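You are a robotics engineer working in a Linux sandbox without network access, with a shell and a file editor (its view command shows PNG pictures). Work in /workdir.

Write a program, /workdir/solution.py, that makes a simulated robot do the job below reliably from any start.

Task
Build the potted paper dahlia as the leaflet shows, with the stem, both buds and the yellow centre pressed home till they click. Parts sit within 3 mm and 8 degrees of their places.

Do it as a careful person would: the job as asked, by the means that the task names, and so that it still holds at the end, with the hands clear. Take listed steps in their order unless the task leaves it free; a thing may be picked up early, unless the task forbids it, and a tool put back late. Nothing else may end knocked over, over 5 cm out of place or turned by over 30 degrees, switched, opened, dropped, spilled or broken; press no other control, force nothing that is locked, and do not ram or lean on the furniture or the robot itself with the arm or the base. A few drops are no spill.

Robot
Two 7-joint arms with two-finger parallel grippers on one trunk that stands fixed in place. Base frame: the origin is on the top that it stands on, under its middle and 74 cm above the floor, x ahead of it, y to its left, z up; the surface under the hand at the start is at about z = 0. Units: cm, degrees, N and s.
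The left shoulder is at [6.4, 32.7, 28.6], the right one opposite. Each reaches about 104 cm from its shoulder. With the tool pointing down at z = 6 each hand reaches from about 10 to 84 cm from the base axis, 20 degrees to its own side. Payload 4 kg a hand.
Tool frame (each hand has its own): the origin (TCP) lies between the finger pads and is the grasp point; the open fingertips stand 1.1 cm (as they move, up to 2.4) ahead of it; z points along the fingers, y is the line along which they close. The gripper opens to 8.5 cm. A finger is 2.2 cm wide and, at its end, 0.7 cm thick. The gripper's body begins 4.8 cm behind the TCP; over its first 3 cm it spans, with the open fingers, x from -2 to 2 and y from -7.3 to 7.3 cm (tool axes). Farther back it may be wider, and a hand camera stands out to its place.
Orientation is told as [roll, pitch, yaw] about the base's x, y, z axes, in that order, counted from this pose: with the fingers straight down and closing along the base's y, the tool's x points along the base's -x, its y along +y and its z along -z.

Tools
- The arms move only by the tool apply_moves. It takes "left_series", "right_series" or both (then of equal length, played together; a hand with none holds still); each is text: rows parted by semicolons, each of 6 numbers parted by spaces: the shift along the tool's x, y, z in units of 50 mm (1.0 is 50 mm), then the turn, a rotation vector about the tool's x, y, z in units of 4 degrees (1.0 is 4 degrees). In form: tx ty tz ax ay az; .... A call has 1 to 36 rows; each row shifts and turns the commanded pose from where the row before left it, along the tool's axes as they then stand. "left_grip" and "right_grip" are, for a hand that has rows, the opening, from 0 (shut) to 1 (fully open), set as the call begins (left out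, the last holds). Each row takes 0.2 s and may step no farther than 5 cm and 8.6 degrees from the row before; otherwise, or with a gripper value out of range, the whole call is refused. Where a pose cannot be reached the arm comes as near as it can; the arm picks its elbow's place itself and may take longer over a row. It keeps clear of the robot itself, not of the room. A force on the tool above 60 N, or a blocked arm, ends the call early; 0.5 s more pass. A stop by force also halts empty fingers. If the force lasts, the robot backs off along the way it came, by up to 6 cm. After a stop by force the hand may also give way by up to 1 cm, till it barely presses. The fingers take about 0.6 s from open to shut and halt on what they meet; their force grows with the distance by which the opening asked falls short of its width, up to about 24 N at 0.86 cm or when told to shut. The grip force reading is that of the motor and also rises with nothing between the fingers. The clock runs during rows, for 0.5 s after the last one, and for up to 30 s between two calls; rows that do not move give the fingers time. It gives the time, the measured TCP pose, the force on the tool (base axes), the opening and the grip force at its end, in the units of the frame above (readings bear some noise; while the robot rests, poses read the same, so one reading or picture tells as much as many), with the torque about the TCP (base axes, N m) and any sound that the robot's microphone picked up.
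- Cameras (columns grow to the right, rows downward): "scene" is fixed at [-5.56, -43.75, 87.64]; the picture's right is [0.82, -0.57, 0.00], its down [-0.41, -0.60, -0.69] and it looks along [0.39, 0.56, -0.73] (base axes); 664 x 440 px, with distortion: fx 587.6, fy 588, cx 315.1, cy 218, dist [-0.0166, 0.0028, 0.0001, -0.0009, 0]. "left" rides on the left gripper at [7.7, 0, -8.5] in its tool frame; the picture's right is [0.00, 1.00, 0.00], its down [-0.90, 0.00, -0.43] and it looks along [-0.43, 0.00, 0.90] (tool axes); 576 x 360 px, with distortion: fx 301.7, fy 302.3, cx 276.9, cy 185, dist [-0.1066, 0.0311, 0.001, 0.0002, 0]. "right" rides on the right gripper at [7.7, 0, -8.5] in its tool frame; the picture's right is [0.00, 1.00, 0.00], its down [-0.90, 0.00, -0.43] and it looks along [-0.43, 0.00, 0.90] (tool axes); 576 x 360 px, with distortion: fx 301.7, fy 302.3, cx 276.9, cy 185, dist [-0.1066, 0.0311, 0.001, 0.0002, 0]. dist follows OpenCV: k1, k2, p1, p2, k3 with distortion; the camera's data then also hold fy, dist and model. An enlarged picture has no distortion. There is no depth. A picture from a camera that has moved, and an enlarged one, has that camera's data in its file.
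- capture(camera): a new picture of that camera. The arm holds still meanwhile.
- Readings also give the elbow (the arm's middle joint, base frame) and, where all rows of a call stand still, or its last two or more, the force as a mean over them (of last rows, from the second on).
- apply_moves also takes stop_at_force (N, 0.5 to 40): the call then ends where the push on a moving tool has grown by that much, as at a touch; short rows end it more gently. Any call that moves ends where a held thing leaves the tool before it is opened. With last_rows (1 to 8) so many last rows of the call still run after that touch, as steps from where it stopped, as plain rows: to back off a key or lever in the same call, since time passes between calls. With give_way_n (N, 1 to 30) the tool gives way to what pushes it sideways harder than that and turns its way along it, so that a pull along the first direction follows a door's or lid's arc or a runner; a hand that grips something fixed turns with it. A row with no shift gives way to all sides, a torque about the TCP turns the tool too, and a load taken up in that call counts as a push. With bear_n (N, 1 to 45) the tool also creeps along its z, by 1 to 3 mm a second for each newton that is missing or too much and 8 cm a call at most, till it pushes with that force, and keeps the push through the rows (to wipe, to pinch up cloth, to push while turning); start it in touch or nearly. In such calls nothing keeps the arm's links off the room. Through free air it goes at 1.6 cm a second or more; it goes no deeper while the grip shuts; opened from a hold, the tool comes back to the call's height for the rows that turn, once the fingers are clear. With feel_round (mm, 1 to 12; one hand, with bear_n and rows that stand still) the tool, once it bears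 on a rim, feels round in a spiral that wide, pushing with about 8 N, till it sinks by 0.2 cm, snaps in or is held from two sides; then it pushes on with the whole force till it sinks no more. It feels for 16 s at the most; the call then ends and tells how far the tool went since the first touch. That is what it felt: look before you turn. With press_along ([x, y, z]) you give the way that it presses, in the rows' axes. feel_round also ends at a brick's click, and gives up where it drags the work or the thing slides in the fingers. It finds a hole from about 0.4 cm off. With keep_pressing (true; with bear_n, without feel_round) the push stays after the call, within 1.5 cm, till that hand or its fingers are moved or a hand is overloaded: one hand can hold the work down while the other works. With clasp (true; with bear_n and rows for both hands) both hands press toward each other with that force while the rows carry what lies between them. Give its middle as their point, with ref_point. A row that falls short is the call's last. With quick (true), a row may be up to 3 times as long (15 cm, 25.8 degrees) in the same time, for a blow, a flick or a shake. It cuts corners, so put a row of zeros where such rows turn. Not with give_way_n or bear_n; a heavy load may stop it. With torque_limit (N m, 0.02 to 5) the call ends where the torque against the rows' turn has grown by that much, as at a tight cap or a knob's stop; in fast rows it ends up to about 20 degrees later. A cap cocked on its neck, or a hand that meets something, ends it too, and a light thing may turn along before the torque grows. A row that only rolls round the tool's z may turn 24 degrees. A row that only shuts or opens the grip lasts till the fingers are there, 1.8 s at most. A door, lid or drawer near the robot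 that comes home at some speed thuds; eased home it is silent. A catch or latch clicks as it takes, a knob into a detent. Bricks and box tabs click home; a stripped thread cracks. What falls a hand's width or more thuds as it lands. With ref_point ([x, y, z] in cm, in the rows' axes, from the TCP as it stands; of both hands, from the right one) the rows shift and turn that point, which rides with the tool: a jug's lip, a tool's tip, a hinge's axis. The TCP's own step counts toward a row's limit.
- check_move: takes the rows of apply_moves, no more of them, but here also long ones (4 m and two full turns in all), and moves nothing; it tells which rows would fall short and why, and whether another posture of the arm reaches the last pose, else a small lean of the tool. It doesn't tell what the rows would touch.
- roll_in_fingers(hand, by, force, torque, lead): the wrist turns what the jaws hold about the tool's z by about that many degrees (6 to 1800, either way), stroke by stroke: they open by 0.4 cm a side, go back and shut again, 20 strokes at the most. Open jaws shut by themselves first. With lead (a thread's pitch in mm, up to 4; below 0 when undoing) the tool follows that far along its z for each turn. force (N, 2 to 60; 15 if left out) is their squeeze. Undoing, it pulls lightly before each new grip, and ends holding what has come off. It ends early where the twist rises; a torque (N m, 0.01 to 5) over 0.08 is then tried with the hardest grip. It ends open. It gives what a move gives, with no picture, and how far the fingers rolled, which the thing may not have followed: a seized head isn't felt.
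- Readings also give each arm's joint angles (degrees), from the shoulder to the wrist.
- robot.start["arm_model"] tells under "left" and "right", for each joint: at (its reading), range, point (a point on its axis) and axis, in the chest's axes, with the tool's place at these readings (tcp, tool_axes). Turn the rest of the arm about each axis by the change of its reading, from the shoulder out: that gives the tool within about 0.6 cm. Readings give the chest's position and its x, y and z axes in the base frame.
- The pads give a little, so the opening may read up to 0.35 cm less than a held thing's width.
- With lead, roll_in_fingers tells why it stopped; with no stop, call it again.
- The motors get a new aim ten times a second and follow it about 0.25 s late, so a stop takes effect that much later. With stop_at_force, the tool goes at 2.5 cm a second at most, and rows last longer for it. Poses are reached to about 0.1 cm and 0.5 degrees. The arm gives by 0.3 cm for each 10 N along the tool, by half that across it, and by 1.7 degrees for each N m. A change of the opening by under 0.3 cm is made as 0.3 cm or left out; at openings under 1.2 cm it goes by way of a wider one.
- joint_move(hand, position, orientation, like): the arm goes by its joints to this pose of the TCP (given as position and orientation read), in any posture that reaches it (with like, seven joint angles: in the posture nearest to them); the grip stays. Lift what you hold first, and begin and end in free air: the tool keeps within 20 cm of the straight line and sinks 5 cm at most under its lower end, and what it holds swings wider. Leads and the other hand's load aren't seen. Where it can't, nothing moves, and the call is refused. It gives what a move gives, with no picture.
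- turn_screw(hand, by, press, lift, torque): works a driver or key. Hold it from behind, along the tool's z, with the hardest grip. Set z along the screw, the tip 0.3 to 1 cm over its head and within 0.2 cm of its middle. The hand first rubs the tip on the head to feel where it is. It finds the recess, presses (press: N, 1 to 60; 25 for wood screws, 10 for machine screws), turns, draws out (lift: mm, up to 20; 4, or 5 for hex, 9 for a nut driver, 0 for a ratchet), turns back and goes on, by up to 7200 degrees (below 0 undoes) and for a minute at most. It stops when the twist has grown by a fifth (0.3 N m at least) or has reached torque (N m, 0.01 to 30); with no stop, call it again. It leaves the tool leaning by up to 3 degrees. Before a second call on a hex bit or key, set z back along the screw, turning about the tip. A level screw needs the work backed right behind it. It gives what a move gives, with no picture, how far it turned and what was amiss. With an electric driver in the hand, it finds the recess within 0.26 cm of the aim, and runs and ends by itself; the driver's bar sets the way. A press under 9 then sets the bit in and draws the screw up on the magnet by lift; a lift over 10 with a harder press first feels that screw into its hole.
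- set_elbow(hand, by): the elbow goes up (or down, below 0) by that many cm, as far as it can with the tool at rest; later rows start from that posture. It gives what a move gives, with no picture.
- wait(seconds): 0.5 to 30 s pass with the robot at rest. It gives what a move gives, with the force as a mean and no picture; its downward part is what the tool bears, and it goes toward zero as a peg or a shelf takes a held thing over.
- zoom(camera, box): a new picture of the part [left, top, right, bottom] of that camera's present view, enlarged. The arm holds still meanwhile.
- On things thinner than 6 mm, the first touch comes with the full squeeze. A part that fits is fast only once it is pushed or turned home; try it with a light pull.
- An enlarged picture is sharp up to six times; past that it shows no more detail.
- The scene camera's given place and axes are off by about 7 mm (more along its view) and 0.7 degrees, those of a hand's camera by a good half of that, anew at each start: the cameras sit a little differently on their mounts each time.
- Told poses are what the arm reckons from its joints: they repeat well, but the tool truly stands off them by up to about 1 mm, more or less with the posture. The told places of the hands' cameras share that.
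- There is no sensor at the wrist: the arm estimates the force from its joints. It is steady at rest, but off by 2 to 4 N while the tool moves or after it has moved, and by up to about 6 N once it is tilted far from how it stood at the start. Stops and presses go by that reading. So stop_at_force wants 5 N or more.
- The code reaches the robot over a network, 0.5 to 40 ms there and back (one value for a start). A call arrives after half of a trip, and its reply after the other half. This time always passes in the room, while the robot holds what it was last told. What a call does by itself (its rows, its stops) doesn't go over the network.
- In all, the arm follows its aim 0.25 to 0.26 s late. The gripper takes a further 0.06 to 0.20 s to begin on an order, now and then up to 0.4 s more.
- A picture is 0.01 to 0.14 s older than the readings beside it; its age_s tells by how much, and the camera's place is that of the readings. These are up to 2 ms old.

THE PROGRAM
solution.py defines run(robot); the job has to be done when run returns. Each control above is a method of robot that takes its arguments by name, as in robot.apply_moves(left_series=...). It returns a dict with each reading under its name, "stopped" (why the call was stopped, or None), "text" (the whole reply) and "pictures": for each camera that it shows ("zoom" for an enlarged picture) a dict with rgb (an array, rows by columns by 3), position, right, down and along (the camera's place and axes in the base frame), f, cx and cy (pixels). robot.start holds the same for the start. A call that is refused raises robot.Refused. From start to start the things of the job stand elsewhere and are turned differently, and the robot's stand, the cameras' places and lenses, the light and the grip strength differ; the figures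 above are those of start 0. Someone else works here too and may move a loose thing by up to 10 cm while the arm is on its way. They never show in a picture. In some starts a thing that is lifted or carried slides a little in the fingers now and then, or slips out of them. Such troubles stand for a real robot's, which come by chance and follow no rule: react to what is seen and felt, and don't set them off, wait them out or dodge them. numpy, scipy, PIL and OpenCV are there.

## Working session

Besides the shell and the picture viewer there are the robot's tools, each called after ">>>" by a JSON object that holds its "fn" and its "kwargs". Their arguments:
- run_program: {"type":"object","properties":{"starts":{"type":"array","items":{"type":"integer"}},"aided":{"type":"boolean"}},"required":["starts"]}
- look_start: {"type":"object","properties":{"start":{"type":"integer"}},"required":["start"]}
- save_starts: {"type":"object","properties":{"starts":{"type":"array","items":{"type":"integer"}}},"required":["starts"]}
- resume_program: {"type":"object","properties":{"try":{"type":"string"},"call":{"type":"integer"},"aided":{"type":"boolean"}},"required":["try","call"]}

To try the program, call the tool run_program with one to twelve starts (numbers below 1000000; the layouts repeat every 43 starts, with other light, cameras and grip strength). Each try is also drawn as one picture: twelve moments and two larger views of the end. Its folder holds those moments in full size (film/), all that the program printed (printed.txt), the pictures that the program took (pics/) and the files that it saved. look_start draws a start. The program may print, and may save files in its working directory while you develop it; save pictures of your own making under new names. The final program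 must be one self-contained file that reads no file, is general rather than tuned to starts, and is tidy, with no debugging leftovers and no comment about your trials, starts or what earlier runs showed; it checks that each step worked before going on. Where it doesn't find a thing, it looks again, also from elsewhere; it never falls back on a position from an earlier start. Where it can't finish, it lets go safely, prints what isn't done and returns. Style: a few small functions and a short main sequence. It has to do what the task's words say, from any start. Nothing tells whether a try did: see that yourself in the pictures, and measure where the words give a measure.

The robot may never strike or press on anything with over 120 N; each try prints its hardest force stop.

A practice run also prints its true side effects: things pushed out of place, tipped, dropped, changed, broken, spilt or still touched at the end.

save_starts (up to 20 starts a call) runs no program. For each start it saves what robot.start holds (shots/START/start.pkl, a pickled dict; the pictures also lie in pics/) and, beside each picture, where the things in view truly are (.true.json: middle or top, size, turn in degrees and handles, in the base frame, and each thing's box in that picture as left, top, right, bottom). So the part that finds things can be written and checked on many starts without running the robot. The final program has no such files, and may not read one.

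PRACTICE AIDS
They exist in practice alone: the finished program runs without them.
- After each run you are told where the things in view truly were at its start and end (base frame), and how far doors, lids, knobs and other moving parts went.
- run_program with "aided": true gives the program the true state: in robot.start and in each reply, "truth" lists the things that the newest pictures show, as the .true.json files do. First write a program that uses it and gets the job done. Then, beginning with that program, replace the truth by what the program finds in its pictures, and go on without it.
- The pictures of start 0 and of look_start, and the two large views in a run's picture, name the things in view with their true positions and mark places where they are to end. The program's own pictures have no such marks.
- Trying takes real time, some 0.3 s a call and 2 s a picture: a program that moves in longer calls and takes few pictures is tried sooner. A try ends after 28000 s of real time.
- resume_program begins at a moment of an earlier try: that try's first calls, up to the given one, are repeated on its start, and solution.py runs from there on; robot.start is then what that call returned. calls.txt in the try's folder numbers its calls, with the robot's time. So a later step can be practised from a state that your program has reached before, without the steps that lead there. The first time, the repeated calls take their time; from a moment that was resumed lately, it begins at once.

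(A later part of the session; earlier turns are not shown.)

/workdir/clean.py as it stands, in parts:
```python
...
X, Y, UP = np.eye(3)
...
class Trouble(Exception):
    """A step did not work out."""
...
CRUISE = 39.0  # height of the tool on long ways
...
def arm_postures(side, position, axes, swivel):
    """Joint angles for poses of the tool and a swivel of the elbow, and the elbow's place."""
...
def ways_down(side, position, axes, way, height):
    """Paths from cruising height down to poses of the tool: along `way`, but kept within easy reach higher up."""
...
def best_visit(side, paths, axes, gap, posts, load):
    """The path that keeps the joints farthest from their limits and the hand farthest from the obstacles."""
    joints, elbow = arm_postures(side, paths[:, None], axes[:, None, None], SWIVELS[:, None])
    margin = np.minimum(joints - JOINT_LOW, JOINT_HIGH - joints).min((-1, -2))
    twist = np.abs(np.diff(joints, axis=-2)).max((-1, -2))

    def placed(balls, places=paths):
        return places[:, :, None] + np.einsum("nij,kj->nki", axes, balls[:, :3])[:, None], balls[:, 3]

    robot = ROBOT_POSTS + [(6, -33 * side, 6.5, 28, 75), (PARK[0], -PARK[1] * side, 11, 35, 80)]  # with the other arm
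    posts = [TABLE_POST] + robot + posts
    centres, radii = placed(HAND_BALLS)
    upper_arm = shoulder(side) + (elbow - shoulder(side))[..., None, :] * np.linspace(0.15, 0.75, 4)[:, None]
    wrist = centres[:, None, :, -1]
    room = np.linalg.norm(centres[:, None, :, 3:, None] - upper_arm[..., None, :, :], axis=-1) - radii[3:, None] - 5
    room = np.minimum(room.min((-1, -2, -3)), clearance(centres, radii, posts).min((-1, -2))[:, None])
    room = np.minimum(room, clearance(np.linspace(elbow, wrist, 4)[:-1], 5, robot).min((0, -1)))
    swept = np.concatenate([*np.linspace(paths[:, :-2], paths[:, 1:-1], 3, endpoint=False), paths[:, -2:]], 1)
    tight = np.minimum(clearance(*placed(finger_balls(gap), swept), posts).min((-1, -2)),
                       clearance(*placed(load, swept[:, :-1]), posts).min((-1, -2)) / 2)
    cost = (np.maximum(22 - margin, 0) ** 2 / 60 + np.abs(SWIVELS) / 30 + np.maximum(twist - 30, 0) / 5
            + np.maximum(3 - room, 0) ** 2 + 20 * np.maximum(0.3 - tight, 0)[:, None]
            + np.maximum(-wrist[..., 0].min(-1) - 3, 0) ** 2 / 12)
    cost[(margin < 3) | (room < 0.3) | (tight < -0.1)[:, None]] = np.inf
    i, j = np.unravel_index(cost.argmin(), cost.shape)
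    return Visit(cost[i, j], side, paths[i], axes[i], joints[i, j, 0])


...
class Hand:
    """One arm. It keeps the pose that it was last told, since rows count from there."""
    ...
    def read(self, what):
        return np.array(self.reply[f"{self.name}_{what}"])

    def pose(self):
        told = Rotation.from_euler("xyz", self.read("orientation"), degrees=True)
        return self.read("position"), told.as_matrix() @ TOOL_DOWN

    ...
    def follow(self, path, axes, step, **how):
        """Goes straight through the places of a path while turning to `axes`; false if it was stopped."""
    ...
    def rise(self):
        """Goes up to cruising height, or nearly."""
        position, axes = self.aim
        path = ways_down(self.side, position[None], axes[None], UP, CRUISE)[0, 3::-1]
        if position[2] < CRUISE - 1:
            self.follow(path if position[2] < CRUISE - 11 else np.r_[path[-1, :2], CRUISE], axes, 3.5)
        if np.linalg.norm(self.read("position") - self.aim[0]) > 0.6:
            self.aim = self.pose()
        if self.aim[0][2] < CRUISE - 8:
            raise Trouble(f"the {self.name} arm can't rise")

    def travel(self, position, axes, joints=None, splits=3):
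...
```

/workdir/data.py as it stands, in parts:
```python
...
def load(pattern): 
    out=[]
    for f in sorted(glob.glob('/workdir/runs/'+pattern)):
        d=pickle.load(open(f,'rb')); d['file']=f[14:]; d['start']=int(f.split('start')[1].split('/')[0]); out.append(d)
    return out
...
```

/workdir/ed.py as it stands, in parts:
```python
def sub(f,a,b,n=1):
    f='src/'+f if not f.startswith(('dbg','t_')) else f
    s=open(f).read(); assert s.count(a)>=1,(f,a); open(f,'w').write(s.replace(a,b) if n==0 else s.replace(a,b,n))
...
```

```bash
cd /workdir && cat src/d_edges.py src/e_find.py; cat dbg.py mk.sh
```

```text
# ---------------------------------------------------------------- fitting shapes to the edges in pictures

RANDOM = np.random.default_rng(0)
OPPONENT = np.array([[0.33, 0.34, 0.33], [1.2, -1.2, 0], [0.4, 0.4, -0.8]], np.float32)  # brightness, red, yellow
TINTS = np.array([[1, -1, 0], [0, 1, -1], [0.33, 0.34, 0.33]], np.float32)  # red, yellow, brightness
Colour = namedtuple("Colour", "red yellow spread darkest", defaults=[-9])  # in logarithms, counted from the wood's


class View:
    """An enlarged picture, so one without distortion, with its camera's place and the tint of the wood in it."""

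    def __init__(self, picture, eye, axes, wood):
        self.eye, self.axes, self.wood = eye, axes, wood
        self.focus, self.middle = picture["f"], np.array([picture["cx"], picture["cy"]])
        self.rgb = picture["rgb"].astype(np.float32)
        self.colours = np.log(self.rgb + 20) @ OPPONENT.T
        self.tints = np.log(cv2.GaussianBlur(self.rgb, None, 0.7) + 8) @ TINTS.T
        self.slopes = {}

    def mask(self, colour):
        red, yellow, light = np.moveaxis(self.tints - self.wood, -1, 0)
        like = (np.hypot(red - colour.red, yellow - colour.yellow) < colour.spread) & (light > colour.darkest)
        return like.astype(np.float32)

    def pixels(self, points):
        ahead = (points - self.eye) @ self.axes
        return self.middle + self.focus * ahead[..., :2] / np.maximum(ahead[..., 2:], 0.1)

    def shows(self, pixels):
        """Whether pixels lie in the picture and clear of the open fingers."""
        across, down = np.moveaxis(pixels - self.middle, -1, 0) / self.focus
        return ((pixels > 1) & (pixels + 2 < self.rgb.shape[1::-1])).all(-1) & ((down < 0.16) | (abs(across) < 0.36))

    def sample(self, image, pixels):
        flat = np.resize(pixels.astype(np.float32), (pixels.size // 2048 + 1, 1024, 2))
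        values = cv2.remap(image, flat, None, cv2.INTER_LINEAR).reshape((-1,) + image.shape[2:])
        return values[:pixels.size // 2].reshape(pixels.shape[:-1] + image.shape[2:])

    def edginess(self, points, tangents, blur):
        """From 0 to 1: how clear an edge runs through each point along its tangent."""
        if blur not in self.slopes:
            smooth = cv2.GaussianBlur(self.colours, None, blur) * (2.5 * blur / 8)
            du, dv = cv2.Sobel(smooth, -1, 1, 0), cv2.Sobel(smooth, -1, 0, 1)
            peak = cv2.dilate(np.sqrt((du * du + dv * dv).sum(2)), np.ones((5, 5)))
            self.slopes[blur] = np.dstack([(du * du).sum(2), (du * dv).sum(2), (dv * dv).sum(2), peak])
        pixels = self.pixels(points)
        u, v = np.moveaxis(unit(self.pixels(points + 0.01 * tangents) - pixels + 1e-9), -1, 0)
        uu, uv, vv, peak = np.moveaxis(self.sample(self.slopes[blur], pixels), -1, 0)
        across = np.maximum(uu * v * v - 2 * uv * u * v + vv * u * u, 0)
        step = np.maximum(np.sqrt(across) - 0.7 * np.sqrt(np.maximum(uu + vv - across, 0)), 0)
        return step / (peak + 0.2)


def freedoms(shifts=(), turns=()):
    """The shifts and turns (vectors, each of a likely size) by which a shape may be off, as rows of six."""
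    return np.array([np.r_[v, 0, 0, 0] for v in shifts] + [np.r_[0, 0, 0, v] for v in turns])


def fit(view, edges, pivot, free, rounds=18, count=400):
    """Moves a shape till it lies on the edges in a view; `edges(eye)` gives its visible points and their tangents.

    Draws trial motions round the best so far, ever closer. Returns the turn about the pivot, the shift and how well
    the edges match, from 0 to 1.
    """
    mean, spread = np.zeros(len(free)), np.eye(len(free))
    for i in range(rounds):
        trials = np.r_[[mean], RANDOM.multivariate_normal(mean, spread, count * (1 + 3 * (i == 0)))]
        motions = trials @ free
        shifts, turns = motions[:, None, :3], Rotation.from_rotvec(motions[:, 3:], degrees=True).as_matrix()
        points, tangents = edges(pivot + (view.eye - pivot - shifts[0, 0]) @ turns[0])
        points, tangents = pivot + shifts + (points - pivot) @ turns.swapaxes(1, 2), tangents @ turns.swapaxes(1, 2)
        scatter = np.median(view.pixels(points[:40]).std(0).max(-1)) if points.size else 1
        blur = min((1.2, 2, 3, 4.5), key=lambda b: abs(b - scatter / 3))
        match = view.edginess(points, tangents, blur).sum(1) / max(points.shape[1], 30)
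        best = trials[np.argsort(0.004 * (trials ** 2).sum(1) - match)[:count // 16]]
        spread = 0.75 * np.atleast_2d(np.cov(best.T)) + 0.25 * spread
        mean = best.mean(0)
    return turns[0], shifts[0, 0], match[0]


def straight_edges(lines, count=12):
    """Points and tangents along lines given by their ends."""
    starts, ends = np.moveaxis(np.array(lines, float), 1, 0)
    points = np.linspace(starts, ends, count)
    return points.reshape(-1, 3), np.broadcast_to(unit(ends - starts), points.shape).reshape(-1, 3)


# A round shape: its profile as (height, radius), the stretches of height whose flanks are smooth, and its sharp rims.
Shape = namedtuple("Shape", "profile flanks rims")


def hub(top):
    return Shape([(0, 0.9), (top - 0.11, 0.9)], [], [(0.25, 0.9), (top, 0.85), (top, 0.425), (top - 0.1, 0.325)])


def dowel(seat):
    """What stands out of the stack of hubs, with the heights counted from the table."""
    return Shape([(0, 0.85), (seat - 0.01, 0.85), (seat, 0.3), (DOWEL_TOP - 0.2, 0.3), (DOWEL_TOP, 0.15)],
                 [(seat, DOWEL_TOP)], [(seat, 0.85), (DOWEL_TOP - 0.2, 0.3), (DOWEL_TOP, 0.15)])


def socket(bore):
    return Shape([(0, 0), (1, 0)], [], [(POT.length, bore + 0.32), (POT.length - 0.1, bore)])


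FACE = Shape([(0.11, 0.9), (1.4, 0.9)], [], [(0, 0.9), (0, 0.425), (0.1, 0.325)])  # either end of a hub
SOCKETS = {STEM: socket(0.41), BUD: socket(0.315)}
SHAPES = {
    STEM: Shape([(0, 0.2), (0.25, 0.39), (2.09, 0.39), (2.1, 0.68), (2.5, 0.68), (2.9, 0.48), (8.2, 0.48), (8.9, 0.9),
                 (9.09, 0.9), (9.1, 0.3), (15.8, 0.3)], [(0, 2), (2.9, 8.2)],
                [(0, 0.2), (0.25, 0.39), (2.1, 0.68), (9.09, 0.9), (9.1, 0.3)]),
    BUD: Shape([(0, 0.12), (0.25, 0.3), (1.79, 0.3), (1.8, 0.55), (2, 0.55), (2.4, 0.35), (3.45, 0.35), (4.15, 0.7),
                (4.6, 0.95), (5.6, 1.2), (6.3, 0.5)], [(0, 1.8), (1.8, 4.15)],
               [(0, 0.12), (0.25, 0.3), (1.8, 0.55), (4.15, 0.7)]),
    CENTRE: Shape([(0, 0.9), (1.4, 0.9), (2.2, 1.1), (2.55, 0.7), (2.8, 0.1)], [(0, 1.4), (1.4, 2.8)],
                  [(0, 0.9), (2.2, 1.1)]),
    LEAF: hub(1.3), LARGE: hub(1.4), MEDIUM: hub(1.4), SMALL: hub(1.4)}


def round_edges(shape, pose, eye):
    """Points and tangents of the edges that a round shape shows to an eye."""
    heights, radii = np.array(shape.profile).T
    away = pose.foot - eye
    depth = away @ pose.axis
    back = unit(away - depth * pose.axis)
    frame = np.array([back, np.cross(pose.axis, back), pose.axis])
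    points, tangents = [np.zeros((0, 3))], [np.zeros((0, 3))]
    for low, high in shape.flanks:
        s = np.linspace(low + 0.03, high - 0.03, int(4 + 9 * (high - low) ** 0.6))
        r = np.interp(s, heights, radii)
        slope = (np.interp(s + 0.02, heights, radii) - r) / 0.02
        cos = (slope * (depth + s) - r) / (away @ back)
        for sin in np.sqrt(np.maximum(1 - cos ** 2, 0)) * [[1], [-1]]:
            points.append(np.c_[r * cos, r * sin, s][abs(cos) < 1])
            tangents.append(np.c_[slope * cos, slope * sin, 1 + 0 * s][abs(cos) < 1])
    for s, r in shape.rims:
        a = np.linspace(0, 2 * np.pi, int(20 + 30 * r ** 0.5), endpoint=False)
        points.append(np.c_[r * np.cos(a), r * np.sin(a), s + 0 * a])
        tangents.append(np.c_[-np.sin(a), np.cos(a), 0 * a])
    points, tangents = np.concatenate(points), np.concatenate(tangents)
    sight = points + np.geomspace(0.12, 14, 30)[:, None, None] * unit(-frame @ away - points)
    hidden = np.hypot(sight[..., 0], sight[..., 1]) < np.interp(sight[..., 2], heights, radii, 0, 0) - 0.015
    return pose.foot + points[~hidden.any(0)] @ frame, tangents[~hidden.any(0)] @ frame


def fit_round(view, shape, pose, pivot, free):
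    """The pose of a round shape that matches the view best, and how well."""
    turned, shift, match = fit(view, lambda eye: round_edges(shape, pose, eye), pivot, free)
    return Pose(pivot + shift + turned @ (pose.foot - pivot), turned @ pose.axis), match


def fit_face(view, guess, slack, tilt):
    """The pose of the end face of a hub, with its axis leading into the hub, and how well it matches the view."""
    free = freedoms([slack * X, slack * Y, 3 * slack * unit(guess.foot - view.eye)], np.diag([tilt, tilt, 2 * tilt]))
    return fit_round(view, FACE, guess, guess.foot, free)


def other_end(kind, pose):
    """From the pose of a ring to that of its hub's top face, or back."""
    return Pose(pose.at(kind.grips[0].hold), -pose.axis)


def level_circles(middles, radius, count=24):
    spokes = turn(UP, np.linspace(0, 360, count, endpoint=False)) @ X
    return np.concatenate([m + radius * spokes for m in middles]), np.tile(np.cross(UP, spokes), (len(middles), 1))


def fit_level(view, parts, pivot, slack, yaws):
    """Fits level edges, given round a pivot, from each of the yaws; gives the pivot, the turn and the match."""
    fits = []
    for first in turn(UP, yaws):
        points, tangents = (np.concatenate(part) @ first.T for part in zip(*parts))
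        free = freedoms([slack * X, slack * Y], [min(30 * slack, 12) * UP])
        turned, shift, match = fit(view, lambda eye: (pivot + points, tangents), pivot, free)
        fits.append((pivot + shift, turned @ first, match))
    return max(fits, key=lambda found: found[2])


def fit_pot(view, middle, slack, yaws):
    """The pot's middle on the table, the direction of its row of sockets, and how well they match the view."""
    sides = np.outer([-1, 1], SOCKET_PITCH * X)
    parts = (level_circles(sides, 0.32), level_circles(sides, 0.63),
             level_circles([0 * X], 0.73), level_circles([0 * X], 5.15, 40))
    top, turned, match = fit_level(view, parts, middle + POT.length * UP, slack, yaws)
    return top * (1, 1, 0), turned @ X, match


def fit_block(view, middle):
    """The direction of the drilled block, from the outline of its top and its spare holes."""
    corners = np.array([(9.2, 2.2, 0), (-9.2, 2.2, 0), (-9.2, -2.2, 0), (9.2, -2.2, 0)])
    parts = straight_edges(np.stack([corners, np.roll(corners, 1, 0)], 1)), level_circles([7 * X, -7 * X], 0.36, 12)
    return fit_level(view, parts, middle * (1, 1, 0) + 2.8 * UP, 0.3, np.arange(0, 180, 20))[1] @ X


def fit_camera(view):
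    """The true place and axes of a hand's camera, from its view of the open finger pads; all in the tool's axes."""
    pad = np.array([[(-1.1, 0.03, -0.6), (-1.1, 0.03, -3.5)], [(1.1, 0.175, -0.6), (1.1, 0.175, -3.5)],
                    [(1.1, 0.69, -0.6), (1.1, 0.69, -3.5)], [(1.1, 0.2, -3.75), (1.1, 0.65, -3.75)],
                    [(-0.5, 0, -0.02), (0.5, 0, -0.02)], [(1, 0.15, -0.14), (1, 0.65, -0.14)],
                    [(-0.9, 0, -3.75), (0.9, 0, -3.75)]]) + (0, 4.26, 1.1)
    edges = straight_edges(np.r_[pad, pad * (1, -1, 1)])
    free = freedoms(np.diag([0.3, 0.3, 0.55]), 0.4 * np.eye(3))
    turned, shift, _ = max((fit(view, lambda eye: edges, np.zeros(3), free, 24) for _ in range(4)), key=lambda f: f[2])
    return turned.T @ (view.eye - shift), turned.T @ view.axes


# ---------------------------------------------------------------- finding things by their colours

WOOD, PAPER, CLAY = Colour(0, 0, 0.24), Colour(-0.19, -0.32, 0.15, -0.3), Colour(0.22, -0.04, 0.14)
RED, ORANGE, PINK = Colour(1.15, -0.6, 0.5), Colour(0.6, 0.55, 0.4), Colour(0.32, -0.39, 0.24)
YELLOW, GREEN = Colour(0.03, 1.2, 0.55), Colour(-0.58, 0.35, 0.45)
LEAFY, MOSS = Colour(-0.7, 0.58, 0.22), Colour(-0.34, 0.13, 0.14)

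# A mark is a colour, the stretch of a part's axis and the level radii round that where it shows, and its least share.
MARKS = {
    POT: [(MOSS, (7.4, 7.4), (2, 4.9), 1), (CLAY, (7.5, 7.5), (5.4, 5.4), 0.8), (WOOD, (3, 3), (8, 9), 0.5)],
    LEAF: [(LEAFY, (0.7, 0.7), (1.5, 5), 1), (MOSS, (1.3, 1.3), (0.5, 0.7), 0.3), (WOOD, (0, 0), (8.5, 9), 0.5)],
    LARGE: [(RED, (1.2, 1.2), (1.5, 6), 1), (GREEN, (1.4, 1.4), (0.4, 0.7), 0.6), (WOOD, (1, 1), (8, 9), 0.5)],
    MEDIUM: [(ORANGE, (1.4, 1.4), (1.5, 4.5), 1), (GREEN, (1.4, 1.4), (0.4, 0.7), 0.6), (WOOD, (1, 1), (6, 7), 0.5)],
    SMALL: [(PINK, (1.5, 2.4), (1.4, 2.2), 1), (WOOD, (1.6, 1.6), (3.2, 3.6), 0.7)],
    BUD: [(ORANGE, (5.3, 5.3), (0.2, 0.8), 1), (WOOD, (0, 4), (2, 2.5), 0.6), (GREEN, (2.2, 4), (0, 0.1), 1)],
    CENTRE: [(YELLOW, (1.4, 1.4), (0.3, 0.9), 1), (WOOD, (1.4, 1.4), (2.1, 2.5), 0.7)],
    STEM: [(GREEN, (2.4, 9), (0, 0.2), 1), (WOOD, (12.5, 15.5), (0, 0), 0.8), (WOOD, (-3, 0), (0, 0), 0.4),
           (WOOD, (2, 9), (1.7, 1.7), 0.8), (WOOD, (4, 7), (3, 4), 0.8)]}
# How parts rest on the table, if not upright on it: the height of the foot and the tilt of the axis.
RESTS = {STEM: [(0.7, 0), (0.6, 88)], BUD: [(0.2, 79)], CENTRE: [(0.9, 84), (0, 0)]}
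TABLE = np.stack(np.meshgrid(np.arange(-24, 76, 0.4), np.arange(-72, 72, 0.4), 0), -1).reshape(-1, 3)
SPIRAL = turn(UP, 137.5 * np.arange(24)) @ X


def placements(views, marks, places, yaws):
    """The scores, places and yaws at which the colours in the views agree with marks (colour, points, least share)."""
    places, yaws = np.repeat(places, len(yaws), 0), np.tile(yaws, len(places))
    scores = np.ones(len(places))
    for colour, points, least in marks:
        points = places[:, None] + points @ turn(UP, yaws).swapaxes(1, 2)
        hits = seen = 0
        for view in views:
            pixels = view.pixels(points)
            shown = view.shows(pixels)
            hits, seen = hits + (view.sample(view.mask(colour), pixels) * shown).mean(1), seen + shown.mean(1)
        share = hits / np.maximum(seen, 0.6)
        scores = scores * np.minimum(share / least, 1 + share / 20)
        scores, places, yaws = (values[scores > 0.4] for values in (scores, places, yaws))
    return scores, places, yaws


def marks_round(kind, axis):
    """A part's marks as points round its foot."""
    return [(colour, np.outer(np.linspace(*along, 24), axis) + np.linspace(*radii, 24)[:, None] * SPIRAL, least)
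            for colour, along, radii, least in MARKS[kind]]


def sightings(view, kind, fallen):
    """The rough pose of each thing in a view that has the colours of this kind of part, the likeliest first.

    A ring that may have fallen need not have bare wood round it.
    """
    found = []
    for height, tilt in RESTS.get(kind, [(0, 0)]):
        axis = turn(Y, tilt) @ UP
        key = np.mean(MARKS[kind][0][1]) * axis
        marks = [(colour, points - key, least) for colour, points, least in marks_round(kind, axis)]
        marks = marks[:-1] if fallen else marks
        core = marks[0][1][::8] * (0 if kind is STEM and tilt else 1)
        places = placements([view], [(marks[0][0], core, 1)], TABLE + (height + key[2]) * UP, [0])[1]
        places = placements([view], marks[:2], places, [0])[1] if kind is BUD else places
        scores, places, yaws = placements([view], marks, places, np.arange(0, 360, 10 if tilt else 360))
        while scores.any():
            best = scores.argmax()
            near = np.linalg.norm(places - places[best], axis=1) < 2.5
            middle, turned = places[near & (scores > 0.9 * scores[best])].mean(0), turn(UP, yaws[best])
            found.append((scores[best], Pose(middle - turned @ key, turned @ axis)))
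            scores[near] = 0
    return [pose for score, pose in sorted(found, key=lambda sighting: -sighting[0])]


def fit_tipped_cup(view, middle):
    """The pose of the small ring on its side that is outlined like the pink patch in a view, and how well."""
    spokes = turn(UP, np.arange(0, 360, 15)) @ X
    cup = np.concatenate([h * UP + r * spokes for h, r in ((0.35, 1.2), (1.75, 2.32), (2.85, 2.5), (3, 2.4))])
    patch = np.argwhere(cv2.morphologyEx(view.mask(PINK), cv2.MORPH_OPEN, np.ones((5, 5))))[:, ::-1]
    extents, scale = (patch @ spokes.T[:2]).max(0, initial=-1e3), (middle - view.eye) @ view.axes[:, 2] / view.focus

    def misfit(guess):
        points = (*guess[:2], 0.66) + cup @ (turn(UP, guess[2]) @ turn(Y, 47.5)).T
        return ((view.pixels(points) @ spokes.T[:2]).max(0) - extents) * scale

    best = min((least_squares(misfit, (*middle[:2], yaw)) for yaw in range(0, 360, 45)), key=lambda found: found.cost)
    return Pose(np.r_[best.x[:2], 0.66], turn(UP, best.x[2]) @ turn(Y, 47.5) @ UP), 0.55 - 3 * best.fun.std()


def fit_fallen_ring(view, kind, spot):
    """The pose of a ring that shows towards a spot but may lie at any height, askew or upside down; and the match.

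    The hub stands far out of the petals' upper side only. The match is 0 where the view leaves that in doubt.
    """
    sight = unit(spot - view.eye)
    guesses = view.eye + np.outer(np.arange(2, 24, 3) - view.eye[2], sight / sight[2])
    face, match = max((fit_face(view, Pose(guess, -UP), 0.45, 15) for guess in guesses), key=lambda found: found[1])
    slant, (_, near, side) = np.degrees(np.arccos(face.axis @ sight)), frame(face.axis, -sight).T
    probes = face.foot + np.array([0.87 * near + 0.8 * face.axis, 0.65 * side, 1.3 * side])
    flank, *known = view.sample(view.tints[..., :2].copy(), view.pixels(probes))
    from_hub, from_petal = np.linalg.norm(known - flank, axis=1)
    petals = view.sample(view.mask(MARKS[kind][0][0]), view.pixels(face.foot + 1.7 * SPIRAL @ view.axes.T))
    seen = match > 0.42 and petals.mean() > 0.4
    if seen and 22 < slant < 58:
        return face if from_hub > (6 if kind is SMALL else 2.5) * from_petal else other_end(kind, face), match
    return fit_tipped_cup(view, spot) if kind is SMALL and not (seen and face.axis[2] < -0.9) else (face, 0)


def find_leaflet(views):
    """The leaflet as posts, if it stands ahead of the robot; it is known by where its white sheet meets the wood."""
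    edge, face = np.outer(np.linspace(-20.5, 20.5, 24), Y), np.array([0.45, 0, 0.89])
    ends = np.outer(np.tile([-1, 1], 6), Y)
    ahead = TABLE[TABLE[:, 0] > 20]
    rim = placements(views, [(PAPER, 0 * SPIRAL[:1], 1), (WOOD, 1.5 * SPIRAL[:12], 0.6)], ahead, [0])[1]
    marks = [(WOOD, edge - 0.8 * X, 0.9), (PAPER, edge + 0.7 * face, 0.9), (PAPER, edge + 9 * face, 0.5),
             (WOOD, 22.5 * ends + 1.5 * X, 0.8), (PAPER, 20.2 * ends + np.outer(np.linspace(1, 6, 12), face), 0.8)]
    scores, places, yaws = placements(views, marks, rim, np.arange(-50, 51, 2))
    best = scores >= 0.97 * scores.max(initial=0)
    return leaflet_posts(places[best].mean(0), turn(UP, yaws[best].mean()) @ X) if scores.any() else []




# ================= development logging =================
import pickle as _pk, functools as _ft, time as _tm, traceback as _tb
_S=dict(n=0,truth={},ctx=[],t=0,calls=0,views=[])
_NAMES={'dahlia stem':STEM,'dahlia bud':BUD,'leaf ring':LEAF,'large petal ring':LARGE,'medium petal ring':MEDIUM,'small petal ring':SMALL,'dahlia centre':CENTRE,'plaster-filled pot':POT}
def _log(*a):
    with open('log.txt','a') as f: print(f"[{_S['calls']:3d} {_S['t']:4.0f}]",*a,file=f)
def angle(a,b): return np.degrees(np.arccos(np.clip(a@b,-1,1)))
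def _r(v,n=2): return '('+' '.join(f'{x:.{n}f}' for x in np.atleast_1d(v))+')'
class _Spy:
    def __init__(s,r): s._r=r; s.start=r.start; s.Refused=r.Refused
    def __getattr__(s,name):
        def f(**k):
            try: d=getattr(s._r,name)(**k)
            except s._r.Refused as e: _S['calls']+=1; _log('REFUSED',name,str(e)[:60],*([k['hand'],_r(k['position'],0),_r(k['like'],0)] if 'like' in k else [])); raise
            _S['calls']+=1; _S['t']=d.get('time_s',_S['t'])
            if 'pictures' in d and d['pictures']: _S['truth']=d.get('truth') or []
            h='left' if any(x.startswith('left') for x in k) or k.get('hand')=='left' else 'right'
            if name not in('zoom','wait') and (d['stopped'] or d.get('heard') or 'bear_n' in k and k['bear_n']>1 ):
                _log('   ',h,{a:b for a,b in k.items() if a in('bear_n','feel_round','stop_at_force')},_r(d[h+'_position']),'F',_r(d[h+'_wrist_force'],0),'gap',d[h+'_finger_gap'],'heard',d.get('heard'),'|',str(d['stopped']).replace('the force on the tool changed by as much as was asked','FORCE').split(';')[0][:90],*[f'{a}={b}' for a,b in d.items() if 'felt' in a or 'feel' in a])
            if name in('zoom','wait') and d.get('heard'): _log('    heard in',name,d['heard'])
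            return d
        return f
_look=Hand.look
def _look2(self,points=None,margin=0):
    v=_look(self,points,margin); _S['n']+=1; v.n=_S['n']; v.truth=_S['truth']; v.tool=self.pose()
    _pk.dump(dict(rgb=v.rgb.astype(np.uint8),f=v.focus,cx=v.middle[0],cy=v.middle[1],eye=v.eye,axes=v.axes,wood=v.wood,truth=v.truth,pose=v.tool,hand=self.name,ctx=list(_S['ctx']),load=self.load and (self.load.kind.name,*self.load.held)),open(f'v{v.n:03d}.pkl','wb'))
    return v
Hand.look=_look2
def _true(name,near):
    T=[t for t in _S['truth'] if _NAMES.get(t['name']) is name]
    return min(T,key=lambda t:np.linalg.norm(t['centre']-near)) if T else None
_fr=fit_round
def fit_round(view,shape,pose,pivot,free):
    p,q=_fr(view,shape,pose,pivot,free)
    with open('fits.pkl','ab') as f: _pk.dump(dict(views=[view.n],shape=tuple(shape),guess=tuple(pose),pivot=pivot,free=free,pose=tuple(p),match=q,ctx=list(_S['ctx'])),f)
    if _S.get('fit',(0,))[0]!=view.n or q>_S['fit'][2]: _S['fit']=(view.n,p,q)
    return p,q
_fc=fit_camera
def fit_camera(v):
    r=_fc(v); _S['n']+=1
    _pk.dump(dict(rgb=v.rgb.astype(np.uint8),f=v.focus,cx=v.middle[0],cy=v.middle[1],eye=v.eye,axes=v.axes,wood=None,ctx=['cal'],mount=r),open(f"v{_S['n']:03d}.pkl",'wb')); return r
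_sq=Hand.squeeze
def _sq2(s,w):
    g=_sq(s,w); _log('   squeezed gap',g,'force',s.read('finger_force')); return g
Hand.squeeze=_sq2
def _cmp(kind,p):
    c=p.at(kind.length/2); t=_true(kind,c)
    return f"mid {_r(c)} tilt {angle(p.axis,UP):.0f} az {np.degrees(np.arctan2(-p.axis[1],-p.axis[0])):.0f}"+(f" ERR {_r(c-t['centre'])} tilt {t['tilt']} yaw {t['yaw']}" if t else '')
def _wrap(name,after=None,before=None):
    f=globals()[name]
    def g(*a,**k):
        _S['ctx'].append(name)
        try:
            if before: before(*a,**k)
            r=f(*a,**k)
            if after: after(r,*a,**k)
            return r
        except Trouble as e:
            if not getattr(e,'seen',0): _log('TROUBLE',name,e); e.seen=1
            if name=='build_in': _pk.dump(dict(done=a[0].done,loose=[(p.kind.name,*p.pose) for p in a[0].loose],pot=a[0].pot,row=a[0].row,sockets=a[0].sockets,leaflet=a[0].leaflet,block=a[0].block),open(f"bench{_S['calls']}.pkl",'wb'))
            raise
        finally: _S['ctx'].pop()
    globals()[name]=g
_wrap('measure',lambda r,h,k,g,s,*a,**kw:_log(f"measure v{_S['n']}",h.name,k.name,s,f'q {r[1]:.2f}',_cmp(k,r[0])))
def _cg(r,h):
    k,held=h.load.kind,h.load.held; P,A=h.pose(); c=P+A@held.at(k.length/2); t=_true(k,c)
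    _log(f"grip v{_S['n']}",k.name,f"q {_S['fit'][2]:.2f}",'F',h.read('finger_force'),'gap',h.read('finger_gap'),'at',_r(held.at(h.load.grasp.grip.hold)),'lean',_r([np.degrees(np.arctan2(-held.axis[0],-held.axis[2])),np.degrees(np.arcsin(held.axis[1]))],1),f"tilt {angle(A@held.axis,UP):.0f}",*(['TRUE',_r((t['centre']-P)@A),'tilt',t['tilt'],'err',_r((c-t['centre'])@A)] if t else []))
_wrap('check_grip',_cg)
def _ss(r,b,h,seat,mouth):
    t=_true(POT,seat.foot) if h.load.kind is STEM else _true(STEM,seat.foot) if h.load.kind is not BUD else None
    _log(f"seat v{_S['n']}",f"q {_S['fit'][2]:.2f}",_r(r.foot),'moved',_r(r.foot-seat.foot),'ERR '+_r((r.foot-t['centre'])[:2])+f" tilt {t['tilt']}" if t else '')
_wrap('sight_seat',_ss)
_wrap('take',before=lambda b,p,g:_log('TAKE',p.kind.name,g.visit.side,f'cost {g.cost:.1f} width {g.grip.width} lean {np.degrees(np.arctan2(-g.held.axis[0],-g.held.axis[2])):.0f}',_r(g.visit.path[-1],1)))
_wrap('carry',lambda r,*a,**k:_log(f'carried cost {r[1].cost:.1f}',_r(r[1].path[-1],1)))
_wrap('enter',lambda r,*a:_log('entered',_r(a[1].read('position')+a[1].pose()[1]@a[1].load.held.foot-r.foot)))
_wrap('fit_pot',lambda r,*a:_log(f"pot v{_S['n']}",_r(r[0]),_r(r[1]),f'q {r[2]:.2f}'))
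_wrap('put_down',before=lambda b,h,s,v:_log('PUT DOWN',h.load.kind.name,_r(s.foot,1)))
_wrap('finish_in_place',lambda r,*a:_log('IN PLACE',r))
for _n in ('build_in','clear_hands','make_room'): _wrap(_n)
_run=run
def run(robot):
    t0=_tm.time()
    try: _run(_Spy(robot))
    except Exception: _log(_tb.format_exc()); raise
    finally: _log('END real',round(_tm.time()-t0),'cpu',round(_tm.process_time()),'pictures',_S['n'])

_wrap('fit_fallen_ring',lambda r,v,k,s:_log(f"fallen v{v.n}",k.name,f'q {r[1]:.2f}',_cmp(k,r[0])))
_gr=Hand.grip
def _gr2(s,gap):
    g=_gr(s,gap)
    if gap==0 and s.wood is not None and g>.01 or gap==0 and 'take' in _S['ctx']: _log('   shut gap',g,'force',s.read('finger_force'),'at',_r(s.read('position')),'F',_r(s.read('wrist_force'),0))
    return g
Hand.grip=_gr2
#!/bin/bash
cd /workdir; cat src/a_model.py src/b_plan.py src/d_edges.py src/e_find.py src/c_hand.py src/f_bench.py src/g_steps.py > clean.py
if [ "$1" = final ]; then cp clean.py solution.py; else cat clean.py dbg.py > solution.py; fi
python3 -c "import solution" && (python3 -m pyflakes clean.py 2>/dev/null; wc -l clean.py)
```

```bash
cd /workdir && ls runs | tail -30; cat sq.sh; grep -n -B12 -A3 "can't rise" runs/059_start7/log.txt | cut -c1-220 | head -80
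```

```text
050_start14
050_start18
050_start22
050_start26
050_start30
050_start34
050_start4
050_start6
050_start8
051_start3028
052_start1036
052_start2065
052_start2097
052_start3024
052_start3036
052_start3048
053_start26
054_start26
055_start0
055_start2
056_start0
056_start2
057_start0
057_start2
057_start5
057_start7
058_start2
058_start5
059_start2
059_start7
#!/bin/bash
# compact log: sq.sh run from-pattern to-pattern
sed -n "/$2/,/${3:-END}/p" runs/$1/log.txt | grep -Ev "measure v[0-9]+ \w+ [a-z ]+ 0\.5 |pot v" | sed -e "s/stopped in row/row/; s/ heard None//; s/'stop_at_force': 6/touch/; s/ hand)/)/; s/  */ /g; s/| row [0-9]* ([a-z]*): FORCE//" | cut -c1-170
34-[ 59   83] TAKE large ring 1 cost 5.3 width 1.8 lean 36 (14.2 -14.6 3.4)
35-[ 66  106]     left {'stop_at_force': 6} (14.19 -14.66 3.34) F (0 0 1) gap 2.48 heard None | stopped in row 9 (left hand): FORCE
36-[ 68  108]    shut gap 1.72 force 33.9 at (14.20 -14.66 3.27) F (-0 -0 4)
37-[ 71  112] REFUSED joint_move it found no way there; nothing moved left (29 -12 39) (46 12 15 132 -111 66 145)
38-[ 74  127] carried cost 5.1 (25.0 -35.8 7.8)
39-[ 84  146] EXP flipped 179
40-[ 84  146] TAKE large ring 1 cost 1.4 width 1.8 lean 180 (24.1 -35.8 5.2)
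41-[ 89  168] measure v43 left large ring 0.3 q 0.49 mid (24.28 -35.85 1.57) tilt 179 az -126 ERR (0.18 0.15 0.27) tilt 179 yaw 128.0
42-[ 91  170] measure v44 left large ring 0.15 q 0.43 mid (24.25 -35.90 1.51) tilt 178 az -109 ERR (0.15 0.10 0.21) tilt 179 yaw 128.0
43-[ 95  176]    shut gap 0.0 force 23.6 at (24.13 -36.16 5.14) F (1 -0 7)
44-[ 95  176] TROUBLE take the fingers missed the large ring
45-[ 95  176] EXP FAILED 0 0 False the fingers missed the large ring
46:[ 97  180] TROUBLE clear_hands the left arm can't rise
47-[ 97  180] Traceback (most recent call last):
48-  File "solution.py", line 1371, in _run
49-    hand=take(bench,part,g._replace()); _log('EXP lifted',lean,x,frail,'gap',hand.read('finger_gap'),'F',hand.read('finger_force'),'held',_r(hand.load.held.foot))
--
59-  File "solution.py", line 1324, in run
60-    try: _run(_Spy(robot))
61-         ~~~~^^^^^^^^^^^^^
62-  File "solution.py", line 1376, in _run
63-    _log('EXP FAILED',lean,x,frail,t); clear_hands(bench)
64-                                       ~~~~~~~~~~~^^^^^^^
65-  File "solution.py", line 1296, in g
66-    r=f(*a,**k)
67-  File "solution.py", line 1199, in clear_hands
68-    hand.rise()
69-    ~~~~~~~~~^^
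70-  File "solution.py", line 727, in rise
71:    raise Trouble(f"the {self.name} arm can't rise")
72:<run_path>.Trouble: the left arm can't rise
73-
74-[ 97  180] END real 201 cpu 26 pictures 44
```

```bash
cd /workdir && tail -8 runs/059_start7/calls.txt | cut -c1-700; ls runs/059_start7 | grep -v pkl; ls runs/059_start7/film
```

```text
89 169.6 s apply_moves
90 169.7 s zoom
91 170.7 s apply_moves
92 172.2 s apply_moves
93 174.5 s apply_moves
94 176.1 s apply_moves
95 177.4 s apply_moves
96 179.8 s apply_moves
calls.txt
film
film.png
log.txt
pics
printed.txt
solution.py
00_0s.png
01_16s.png
02_27s.png
03_39s.png
04_54s.png
05_74s.png
06_86s.png
07_104s.png
08_118s.png
09_133s.png
10_166s.png
11_180s.png
```

View /workdir/runs/059_start7/film/11_180s.png

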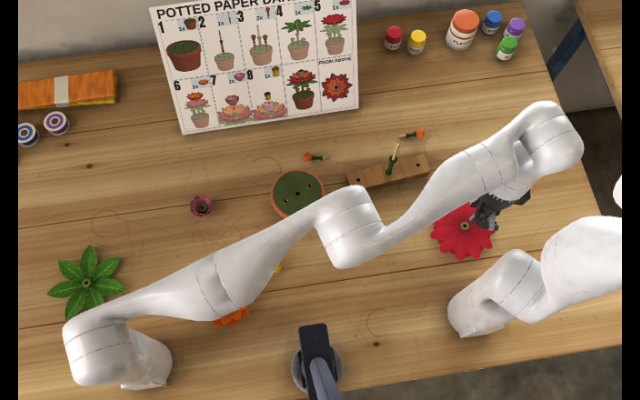

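```bash
cd /workdir && cat > t50.py <<'E'
import pickle,numpy as np
from clean import *
v=pickle.load(open('runs/059_start7/v044.pkl','rb'))
P,A=v['pose']; print(P,A.round(2))
P=np.array([24.13,-36.16,5.14])
path=ways_down(1,P[None],A[None],UP,CRUISE)[0,3::-1]
print(path.round(1))
for s in (-30,0,30):
  print(s, arm_postures(1,np.r_[[P],path],A,s)[0].round(0))
E
python3 t50.py; cat runs/059_start7/printed.txt | tail -5
```

```text
[ 24.13 -35.84   9.03] [[ 0.26  0.96  0.01]
 [ 0.96 -0.26  0.01]
 [ 0.02  0.01 -1.  ]]
[[ 24.1 -36.2  15.1]
 [ 22.2 -28.7  23.1]
 [ 21.3 -25.1  31. ]
 [ 19.2 -16.8  39. ]]
-30 [[  71.   76.  -30.   22.   30.   86. -157.]
 [  76.   76.  -30.    0.   31.  104. -150.]
 [  66.   53.  -30.   41.   24.   91. -160.]
 [  66.   46.  -30.   41.   22.   98. -160.]
 [  62.   31.  -30.   52.   16.  101. -160.]]
0 [[  76.   75.    0.   22.    1.   84. -151.]
 [  76.   76.    0.    0.    1.  104. -150.]
 [  76.   51.    0.   41.    1.   89. -150.]
 [  76.   44.    0.   41.    1.   96. -150.]
 [  76.   30.    0.   52.    1.   99. -150.]]
30 [[  80.   76.   30.   22.  -28.   85. -144.]
 [  76.   76.   30.    0.  -29.  104. -150.]
 [  85.   53.   30.   41.  -23.   91. -141.]
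 [  85.   46.   30.   41.  -20.   98. -141.]
 [  89.   31.   30.   52.  -14.  100. -141.]]
    hand.rise()
    ~~~~~~~~~^^
  File "solution.py", line 727, in rise
    raise Trouble(f"the {self.name} arm can't rise")
<run_path>.Trouble: the left arm can't rise
```

```bash
cd /workdir && cat > x14.py <<'E'

def run(robot):
    h=Hand(robot,1)
    print(h.aim[0], h.read('joint angles'))
    try: h.rise()
    except Trouble as t: print(t)
    print(h.reply['text'][:900])
    try: h.rise()
    except Trouble as t: print(t)
    print(h.reply['text'][:900])
E
cat clean.py x14.py > solution.py
```

```text
(no output)
```

>>> {"fn": "resume_program", "kwargs": {"try": "059_start7", "call": 95}}

```text
start 7: the program ran to its end; ended at 181 s after 2 calls; force stops 0; side effects: none; picture: runs/060_start7/film.png
truly, at the start (base frame, cm): plaster-filled pot middle [35.0, -1.4, 3.8], turned -63.0 degrees; leaf ring middle [24.6, 44.9, 0.7], turned -5.0 degrees; large petal ring middle [13.7, -15.1, 1.3], turned -2.0 degrees; medium petal ring middle [15.4, 16.4, 1.6], turned -166.0 degrees; small petal ring middle [37.2, 19.5, 1.6], turned 65.0 degrees; dahlia stem middle [38.8, -22.3, 8.6], turned -84.0 degrees; dahlia bud middle [48.2, -30.1, 0.8], turned 30.0 degrees; dahlia bud middle [45.6, -7.3, 0.8], turned -95.0 degrees; dahlia centre middle [21.7, 5.6, 1.0], turned 53.0 degrees; leaflet middle [66.3, 1.9, 13.3], turned -89.0 degrees; drilled block middle [38.8, -22.3, 1.4], turned -84.0 degrees
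truly, at the end (base frame, cm): plaster-filled pot middle [35.0, -1.4, 3.8], turned -63.0 degrees; leaf ring middle [24.6, 44.9, 0.7], turned -5.0 degrees; large petal ring middle [25.2, -32.6, 1.3], turned 120.0 degrees; medium petal ring middle [15.4, 16.4, 1.6], turned -166.0 degrees; small petal ring middle [37.2, 19.5, 1.6], turned 65.0 degrees; dahlia stem middle [38.8, -22.3, 8.6], turned -84.0 degrees; dahlia bud middle [48.2, -30.1, 0.8], turned 30.0 degrees; dahlia bud middle [45.6, -7.3, 0.8], turned -95.0 degrees; dahlia centre middle [21.7, 5.6, 1.0], turned 53.0 degrees; drilled block middle [38.8, -22.3, 1.4], turned -84.0 degrees
[ 24.11 -35.98   4.6 ] [  76.4   76.8    4.2   18.1   -2.7   87.  -150.4]
the left arm can't rise
time_s: 178.5
left_position: [24.15, -35.77, 13.34]
left_orientation: [0.4, 1.6, -104.8]
left_wrist_force: [0.1, -0.5, 0.0]
left_moment: [-0.07, 0.1, 0.03]
left_finger_gap: 2.41
left_finger_force: 0.2
left_joint angles: [75.8, 76.7, 10.2, 1.8, -8.9, 102.7, -150.4]
left_elbow: [16.61, -6.59, 38.11]
left hand out of reach, approached as far as the arm can: row 3 (row 3: joint 4 at its end (1 is at the shoulder); short by 1.2 cm and 0.0 degrees)
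right_position: [22.01, -57.99, 39.96]
right_orientation: [0.0, 0.2, -89.8]
right_wrist_force: [-0.4, -0.3, 1.1]
right_moment: [-0.01, -0.01, 0.03]
right_finger_gap: 8.52
right_finger_force: 0.0
right_joint angles: [-48.3, -2.5, 8.8, 91.9, 0.3, 90.7, 147.4]
right_elbow: [4.39, -32.1, 70.6]
left joints allow a turn about the tool's z of: [320.0, -20.0]
chest position: [0.01, 0.01, 28.58]
chest axes: [[1.0, 0.0, 0.0], [0.0, 1.0, 0.0], [0.0, 0.0, 1.0]]
the left arm can't rise
time_s: 180.7
left_position: [24.05, -35.53, 15.52]
left_orientation: [0.8, 1.4, -104.8]
left_wrist_force: [0.7, 0.5, -2.6]
left_moment: [-0.07, 0.31, -0.09]
left_finger_gap: 2.41
left_finger_force: 0.1
left_joint angles: [76.1, 74.8, 17.5, 2.0, -15.9, 104.1, -150.2]
left_elbow: [16.3, -6.32, 39.4]
left hand out of reach, approached as far as the arm can: row 1 (row 1: joint 4 at its end (1 is at the shoulder); short by 1.2 cm and 0.0 degrees)
right_position: [22.01, -58.0, 39.96]
right_orientation: [0.0, 0.2, -89.8]
right_wrist_force: [-0.4, -0.3, 0.8]
right_moment: [-0.01, -0.03, 0.03]
right_finger_gap: 8.52
right_finger_force: 0.2
right_joint angles: [-48.3, -2.5, 8.9, 91.9, 0.3, 90.7, 147.4]
right_elbow: [4.39, -32.1, 70.6]
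left joints allow a turn about the tool's z of: [320.0, -20.0]
chest position: [0.01, 0.01, 28.58]
chest axes: [[1.0, 0.0, 0.0], [0.0, 1.0, 0.0], [0.0, 0.0, 1.0]]
```

```bash
cd /workdir && grep -E "TAKE|carried" runs/04[1-9]*/log.txt runs/05*/log.txt | awk '{for(i=1;i<=NF;i++) if($i=="cost" && $(i+1)>25) print}' | cut -c1-150 | head -40
```

```text
runs/050_start12/log.txt:[338  774] TAKE bud -1 cost 27.9 width 2.45 lean 95 (15.7 29.4 2.7)
runs/050_start12/log.txt:[394  929] TAKE bud -1 cost 32.6 width 2.45 lean 95 (15.9 29.3 2.7)
runs/050_start12/log.txt:[452 1083] TAKE bud -1 cost 36.7 width 2.45 lean 95 (15.9 29.2 2.7)
runs/057_start0/log.txt:[1327 2233] TAKE leaf ring -1 cost 27.0 width 1.8 lean -156 (21.6 7.7 3.9)
runs/057_start0/log.txt:[1406 2376] TAKE leaf ring -1 cost 28.0 width 1.8 lean -164 (21.5 7.8 4.2)
runs/057_start0/log.txt:[1452 2478] TAKE leaf ring -1 cost 26.4 width 1.8 lean 156 (39.7 -29.3 3.7)
runs/057_start0/log.txt:[1488 2564] TAKE leaf ring -1 cost 27.4 width 1.8 lean -164 (40.3 -29.4 3.7)
runs/057_start0/log.txt:[1632 2843] TAKE leaf ring -1 cost 29.7 width 1.8 lean -156 (30.4 -35.2 3.2)
runs/057_start0/log.txt:[1674 2911] TAKE leaf ring -1 cost 30.7 width 1.8 lean 156 (30.7 -35.4 3.3)
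runs/057_start0/log.txt:[1714 3002] TAKE leaf ring -1 cost 33.5 width 1.8 lean -164 (30.3 -35.5 3.4)
runs/057_start0/log.txt:[1758 3073] TAKE leaf ring -1 cost 33.1 width 1.8 lean -156 (30.4 -35.3 3.4)
runs/057_start0/log.txt:[1830 3183] TAKE leaf ring -1 cost 33.9 width 1.8 lean 156 (17.5 13.1 4.2)
runs/057_start0/log.txt:[1884 3260] TAKE leaf ring -1 cost 35.4 width 1.8 lean -164 (17.2 13.4 4.1)
runs/057_start0/log.txt:[1934 3359] TAKE leaf ring -1 cost 36.0 width 1.8 lean -156 (16.8 12.5 4.3)
runs/057_start0/log.txt:[1988 3455] TAKE leaf ring -1 cost 37.9 width 1.8 lean 156 (16.7 12.2 4.2)
runs/057_start2/log.txt:[2364 3855] TAKE leaf ring -1 cost 27.5 width 1.8 lean -156 (28.9 -3.5 4.2)
runs/057_start2/log.txt:[2430 3972] TAKE leaf ring -1 cost 34.9 width 1.8 lean -164 (45.3 -13.0 4.2)
runs/057_start2/log.txt:[2490 4052] TAKE leaf ring -1 cost 37.2 width 1.8 lean 156 (44.9 -12.8 4.3)
runs/057_start2/log.txt:[2606 4217] TAKE leaf ring -1 cost 41.8 width 1.8 lean -164 (45.1 -13.6 4.1)
runs/057_start2/log.txt:[2727 4408] TAKE leaf ring -1 cost 44.2 width 1.8 lean 156 (44.7 -13.2 4.7)
runs/057_start5/log.txt:[284  645] TAKE medium ring 1 cost 28.2 width 1.8 lean -156 (37.0 31.5 4.8)
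runs/057_start5/log.txt:[317  721] TAKE medium ring 1 cost 32.2 width 1.8 lean -156 (38.4 31.2 4.8)
runs/057_start5/log.txt:[349  796] TAKE medium ring 1 cost 36.2 width 1.8 lean -156 (38.8 30.9 4.9)
runs/057_start5/log.txt:[382  872] TAKE medium ring 1 cost 40.2 width 1.8 lean -156 (38.9 30.8 4.9)
runs/057_start5/log.txt:[414  946] TAKE medium ring 1 cost 44.2 width 1.8 lean -156 (39.2 30.2 4.9)
runs/057_start5/log.txt:[927 2349] TAKE leaf ring 1 cost 50.4 width 1.8 lean -156 (31.3 -1.4 3.5)
runs/057_start5/log.txt:[988 2485] TAKE leaf ring 1 cost 54.4 width 1.8 lean -156 (26.1 2.3 3.5)
runs/057_start7/log.txt:[182  311] TAKE medium ring -1 cost 76.9 width 1.8 lean -164 (44.8 29.3 4.6)
runs/057_start7/log.txt:[377  662] TAKE large ring -1 cost 98.1 width 1.8 lean -164 (24.6 -32.1 5.0)
runs/057_start7/log.txt:[486  829] TAKE large ring -1 cost 102.2 width 1.8 lean -164 (23.3 -32.2 4.9)
runs/057_start7/log.txt:[591 1011] TAKE large ring -1 cost 106.8 width 1.8 lean -164 (23.3 -32.9 4.9)
runs/057_start7/log.txt:[696 1180] TAKE large ring -1 cost 111.2 width 1.8 lean -164 (23.2 -33.0 4.9)
runs/057_start7/log.txt:[801 1359] TAKE large ring -1 cost 114.8 width 1.8 lean -164 (23.1 -33.5 4.9)
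runs/057_start7/log.txt:[910 1528] TAKE large ring -1 cost 119.0 width 1.8 lean -164 (22.8 -33.6 4.9)
runs/057_start7/log.txt:[1019 1711] TAKE large ring -1 cost 123.4 width 1.8 lean -164 (22.8 -33.9 5.0)
runs/057_start7/log.txt:[1127 1880] TAKE large ring -1 cost 127.6 width 1.8 lean -164 (22.4 -34.0 4.9)
runs/057_start7/log.txt:[1666 2872] TAKE leaf ring 1 cost 27.6 width 1.8 lean 156 (37.0 49.3 3.0)
```

```bash
cd /workdir && cat > e60.py <<'E'
from ed import *
sub('src/c_hand.py','''        """Goes up to cruising height, or nearly."""
        position, axes = self.aim
        path = ways_down(self.side, position[None], axes[None], UP, CRUISE)[0, 3::-1]
        if position[2] < CRUISE - 1:
            self.follow(path if position[2] < CRUISE - 11 else np.r_[path[-1, :2], CRUISE], axes, 3.5)
        if np.linalg.norm(self.read("position") - self.aim[0]) > 0.6:
            self.aim = self.pose()
        if self.aim[0][2] < CRUISE - 8:
            raise Trouble(f"the {self.name} arm can't rise")
''','''        """Goes up to cruising height, or nearly: straight up at first, or aslant if the arm is at full stretch."""
        for first in (3, 2):
            position, axes = self.aim
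            path = ways_down(self.side, position[None], axes[None], UP, CRUISE)[0, first::-1]
            if position[2] < CRUISE - 1:
                self.follow(path if position[2] < CRUISE - 11 else np.r_[path[-1, :2], CRUISE], axes, 3.5)
            if np.linalg.norm(self.read("position") - self.aim[0]) > 0.6:
                self.aim = self.pose()
            if self.aim[0][2] > CRUISE - 8:
                return
        raise Trouble(f"the {self.name} arm can't rise")
''')
sub('src/b_plan.py','cost[(margin < 3) | (room < 0.3) | (tight < -0.1)[:, None]] = np.inf','cost[(margin < 3) | (twist > 150) | (room < 0.3) | (tight < -0.1)[:, None]] = np.inf')
E
python3 e60.py && ./mk.sh && cat clean.py x14.py > solution.py
```

```text
Traceback (most recent call last):
  File "/workdir/e60.py", line 2, in <module>
    sub('src/c_hand.py','''        """Goes up to cruising height, or nearly."""
    ~~~^^^^^^^^^^^^^^^^^^^^^^^^^^^^^^^^^^^^^^^^^^^^^^^^^^^^^^^^^^^^^^^^^^^^^^^^
  File "/workdir/ed.py", line 3, in sub
    s=open(f).read(); assert s.count(a)>=1,(f,a); open(f,'w').write(s.replace(a,b) if n==0 else s.replace(a,b,n))
      ~~~~^^^
FileNotFoundError: [Errno 2] No such file or directory: 'src/src/c_hand.py'
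```

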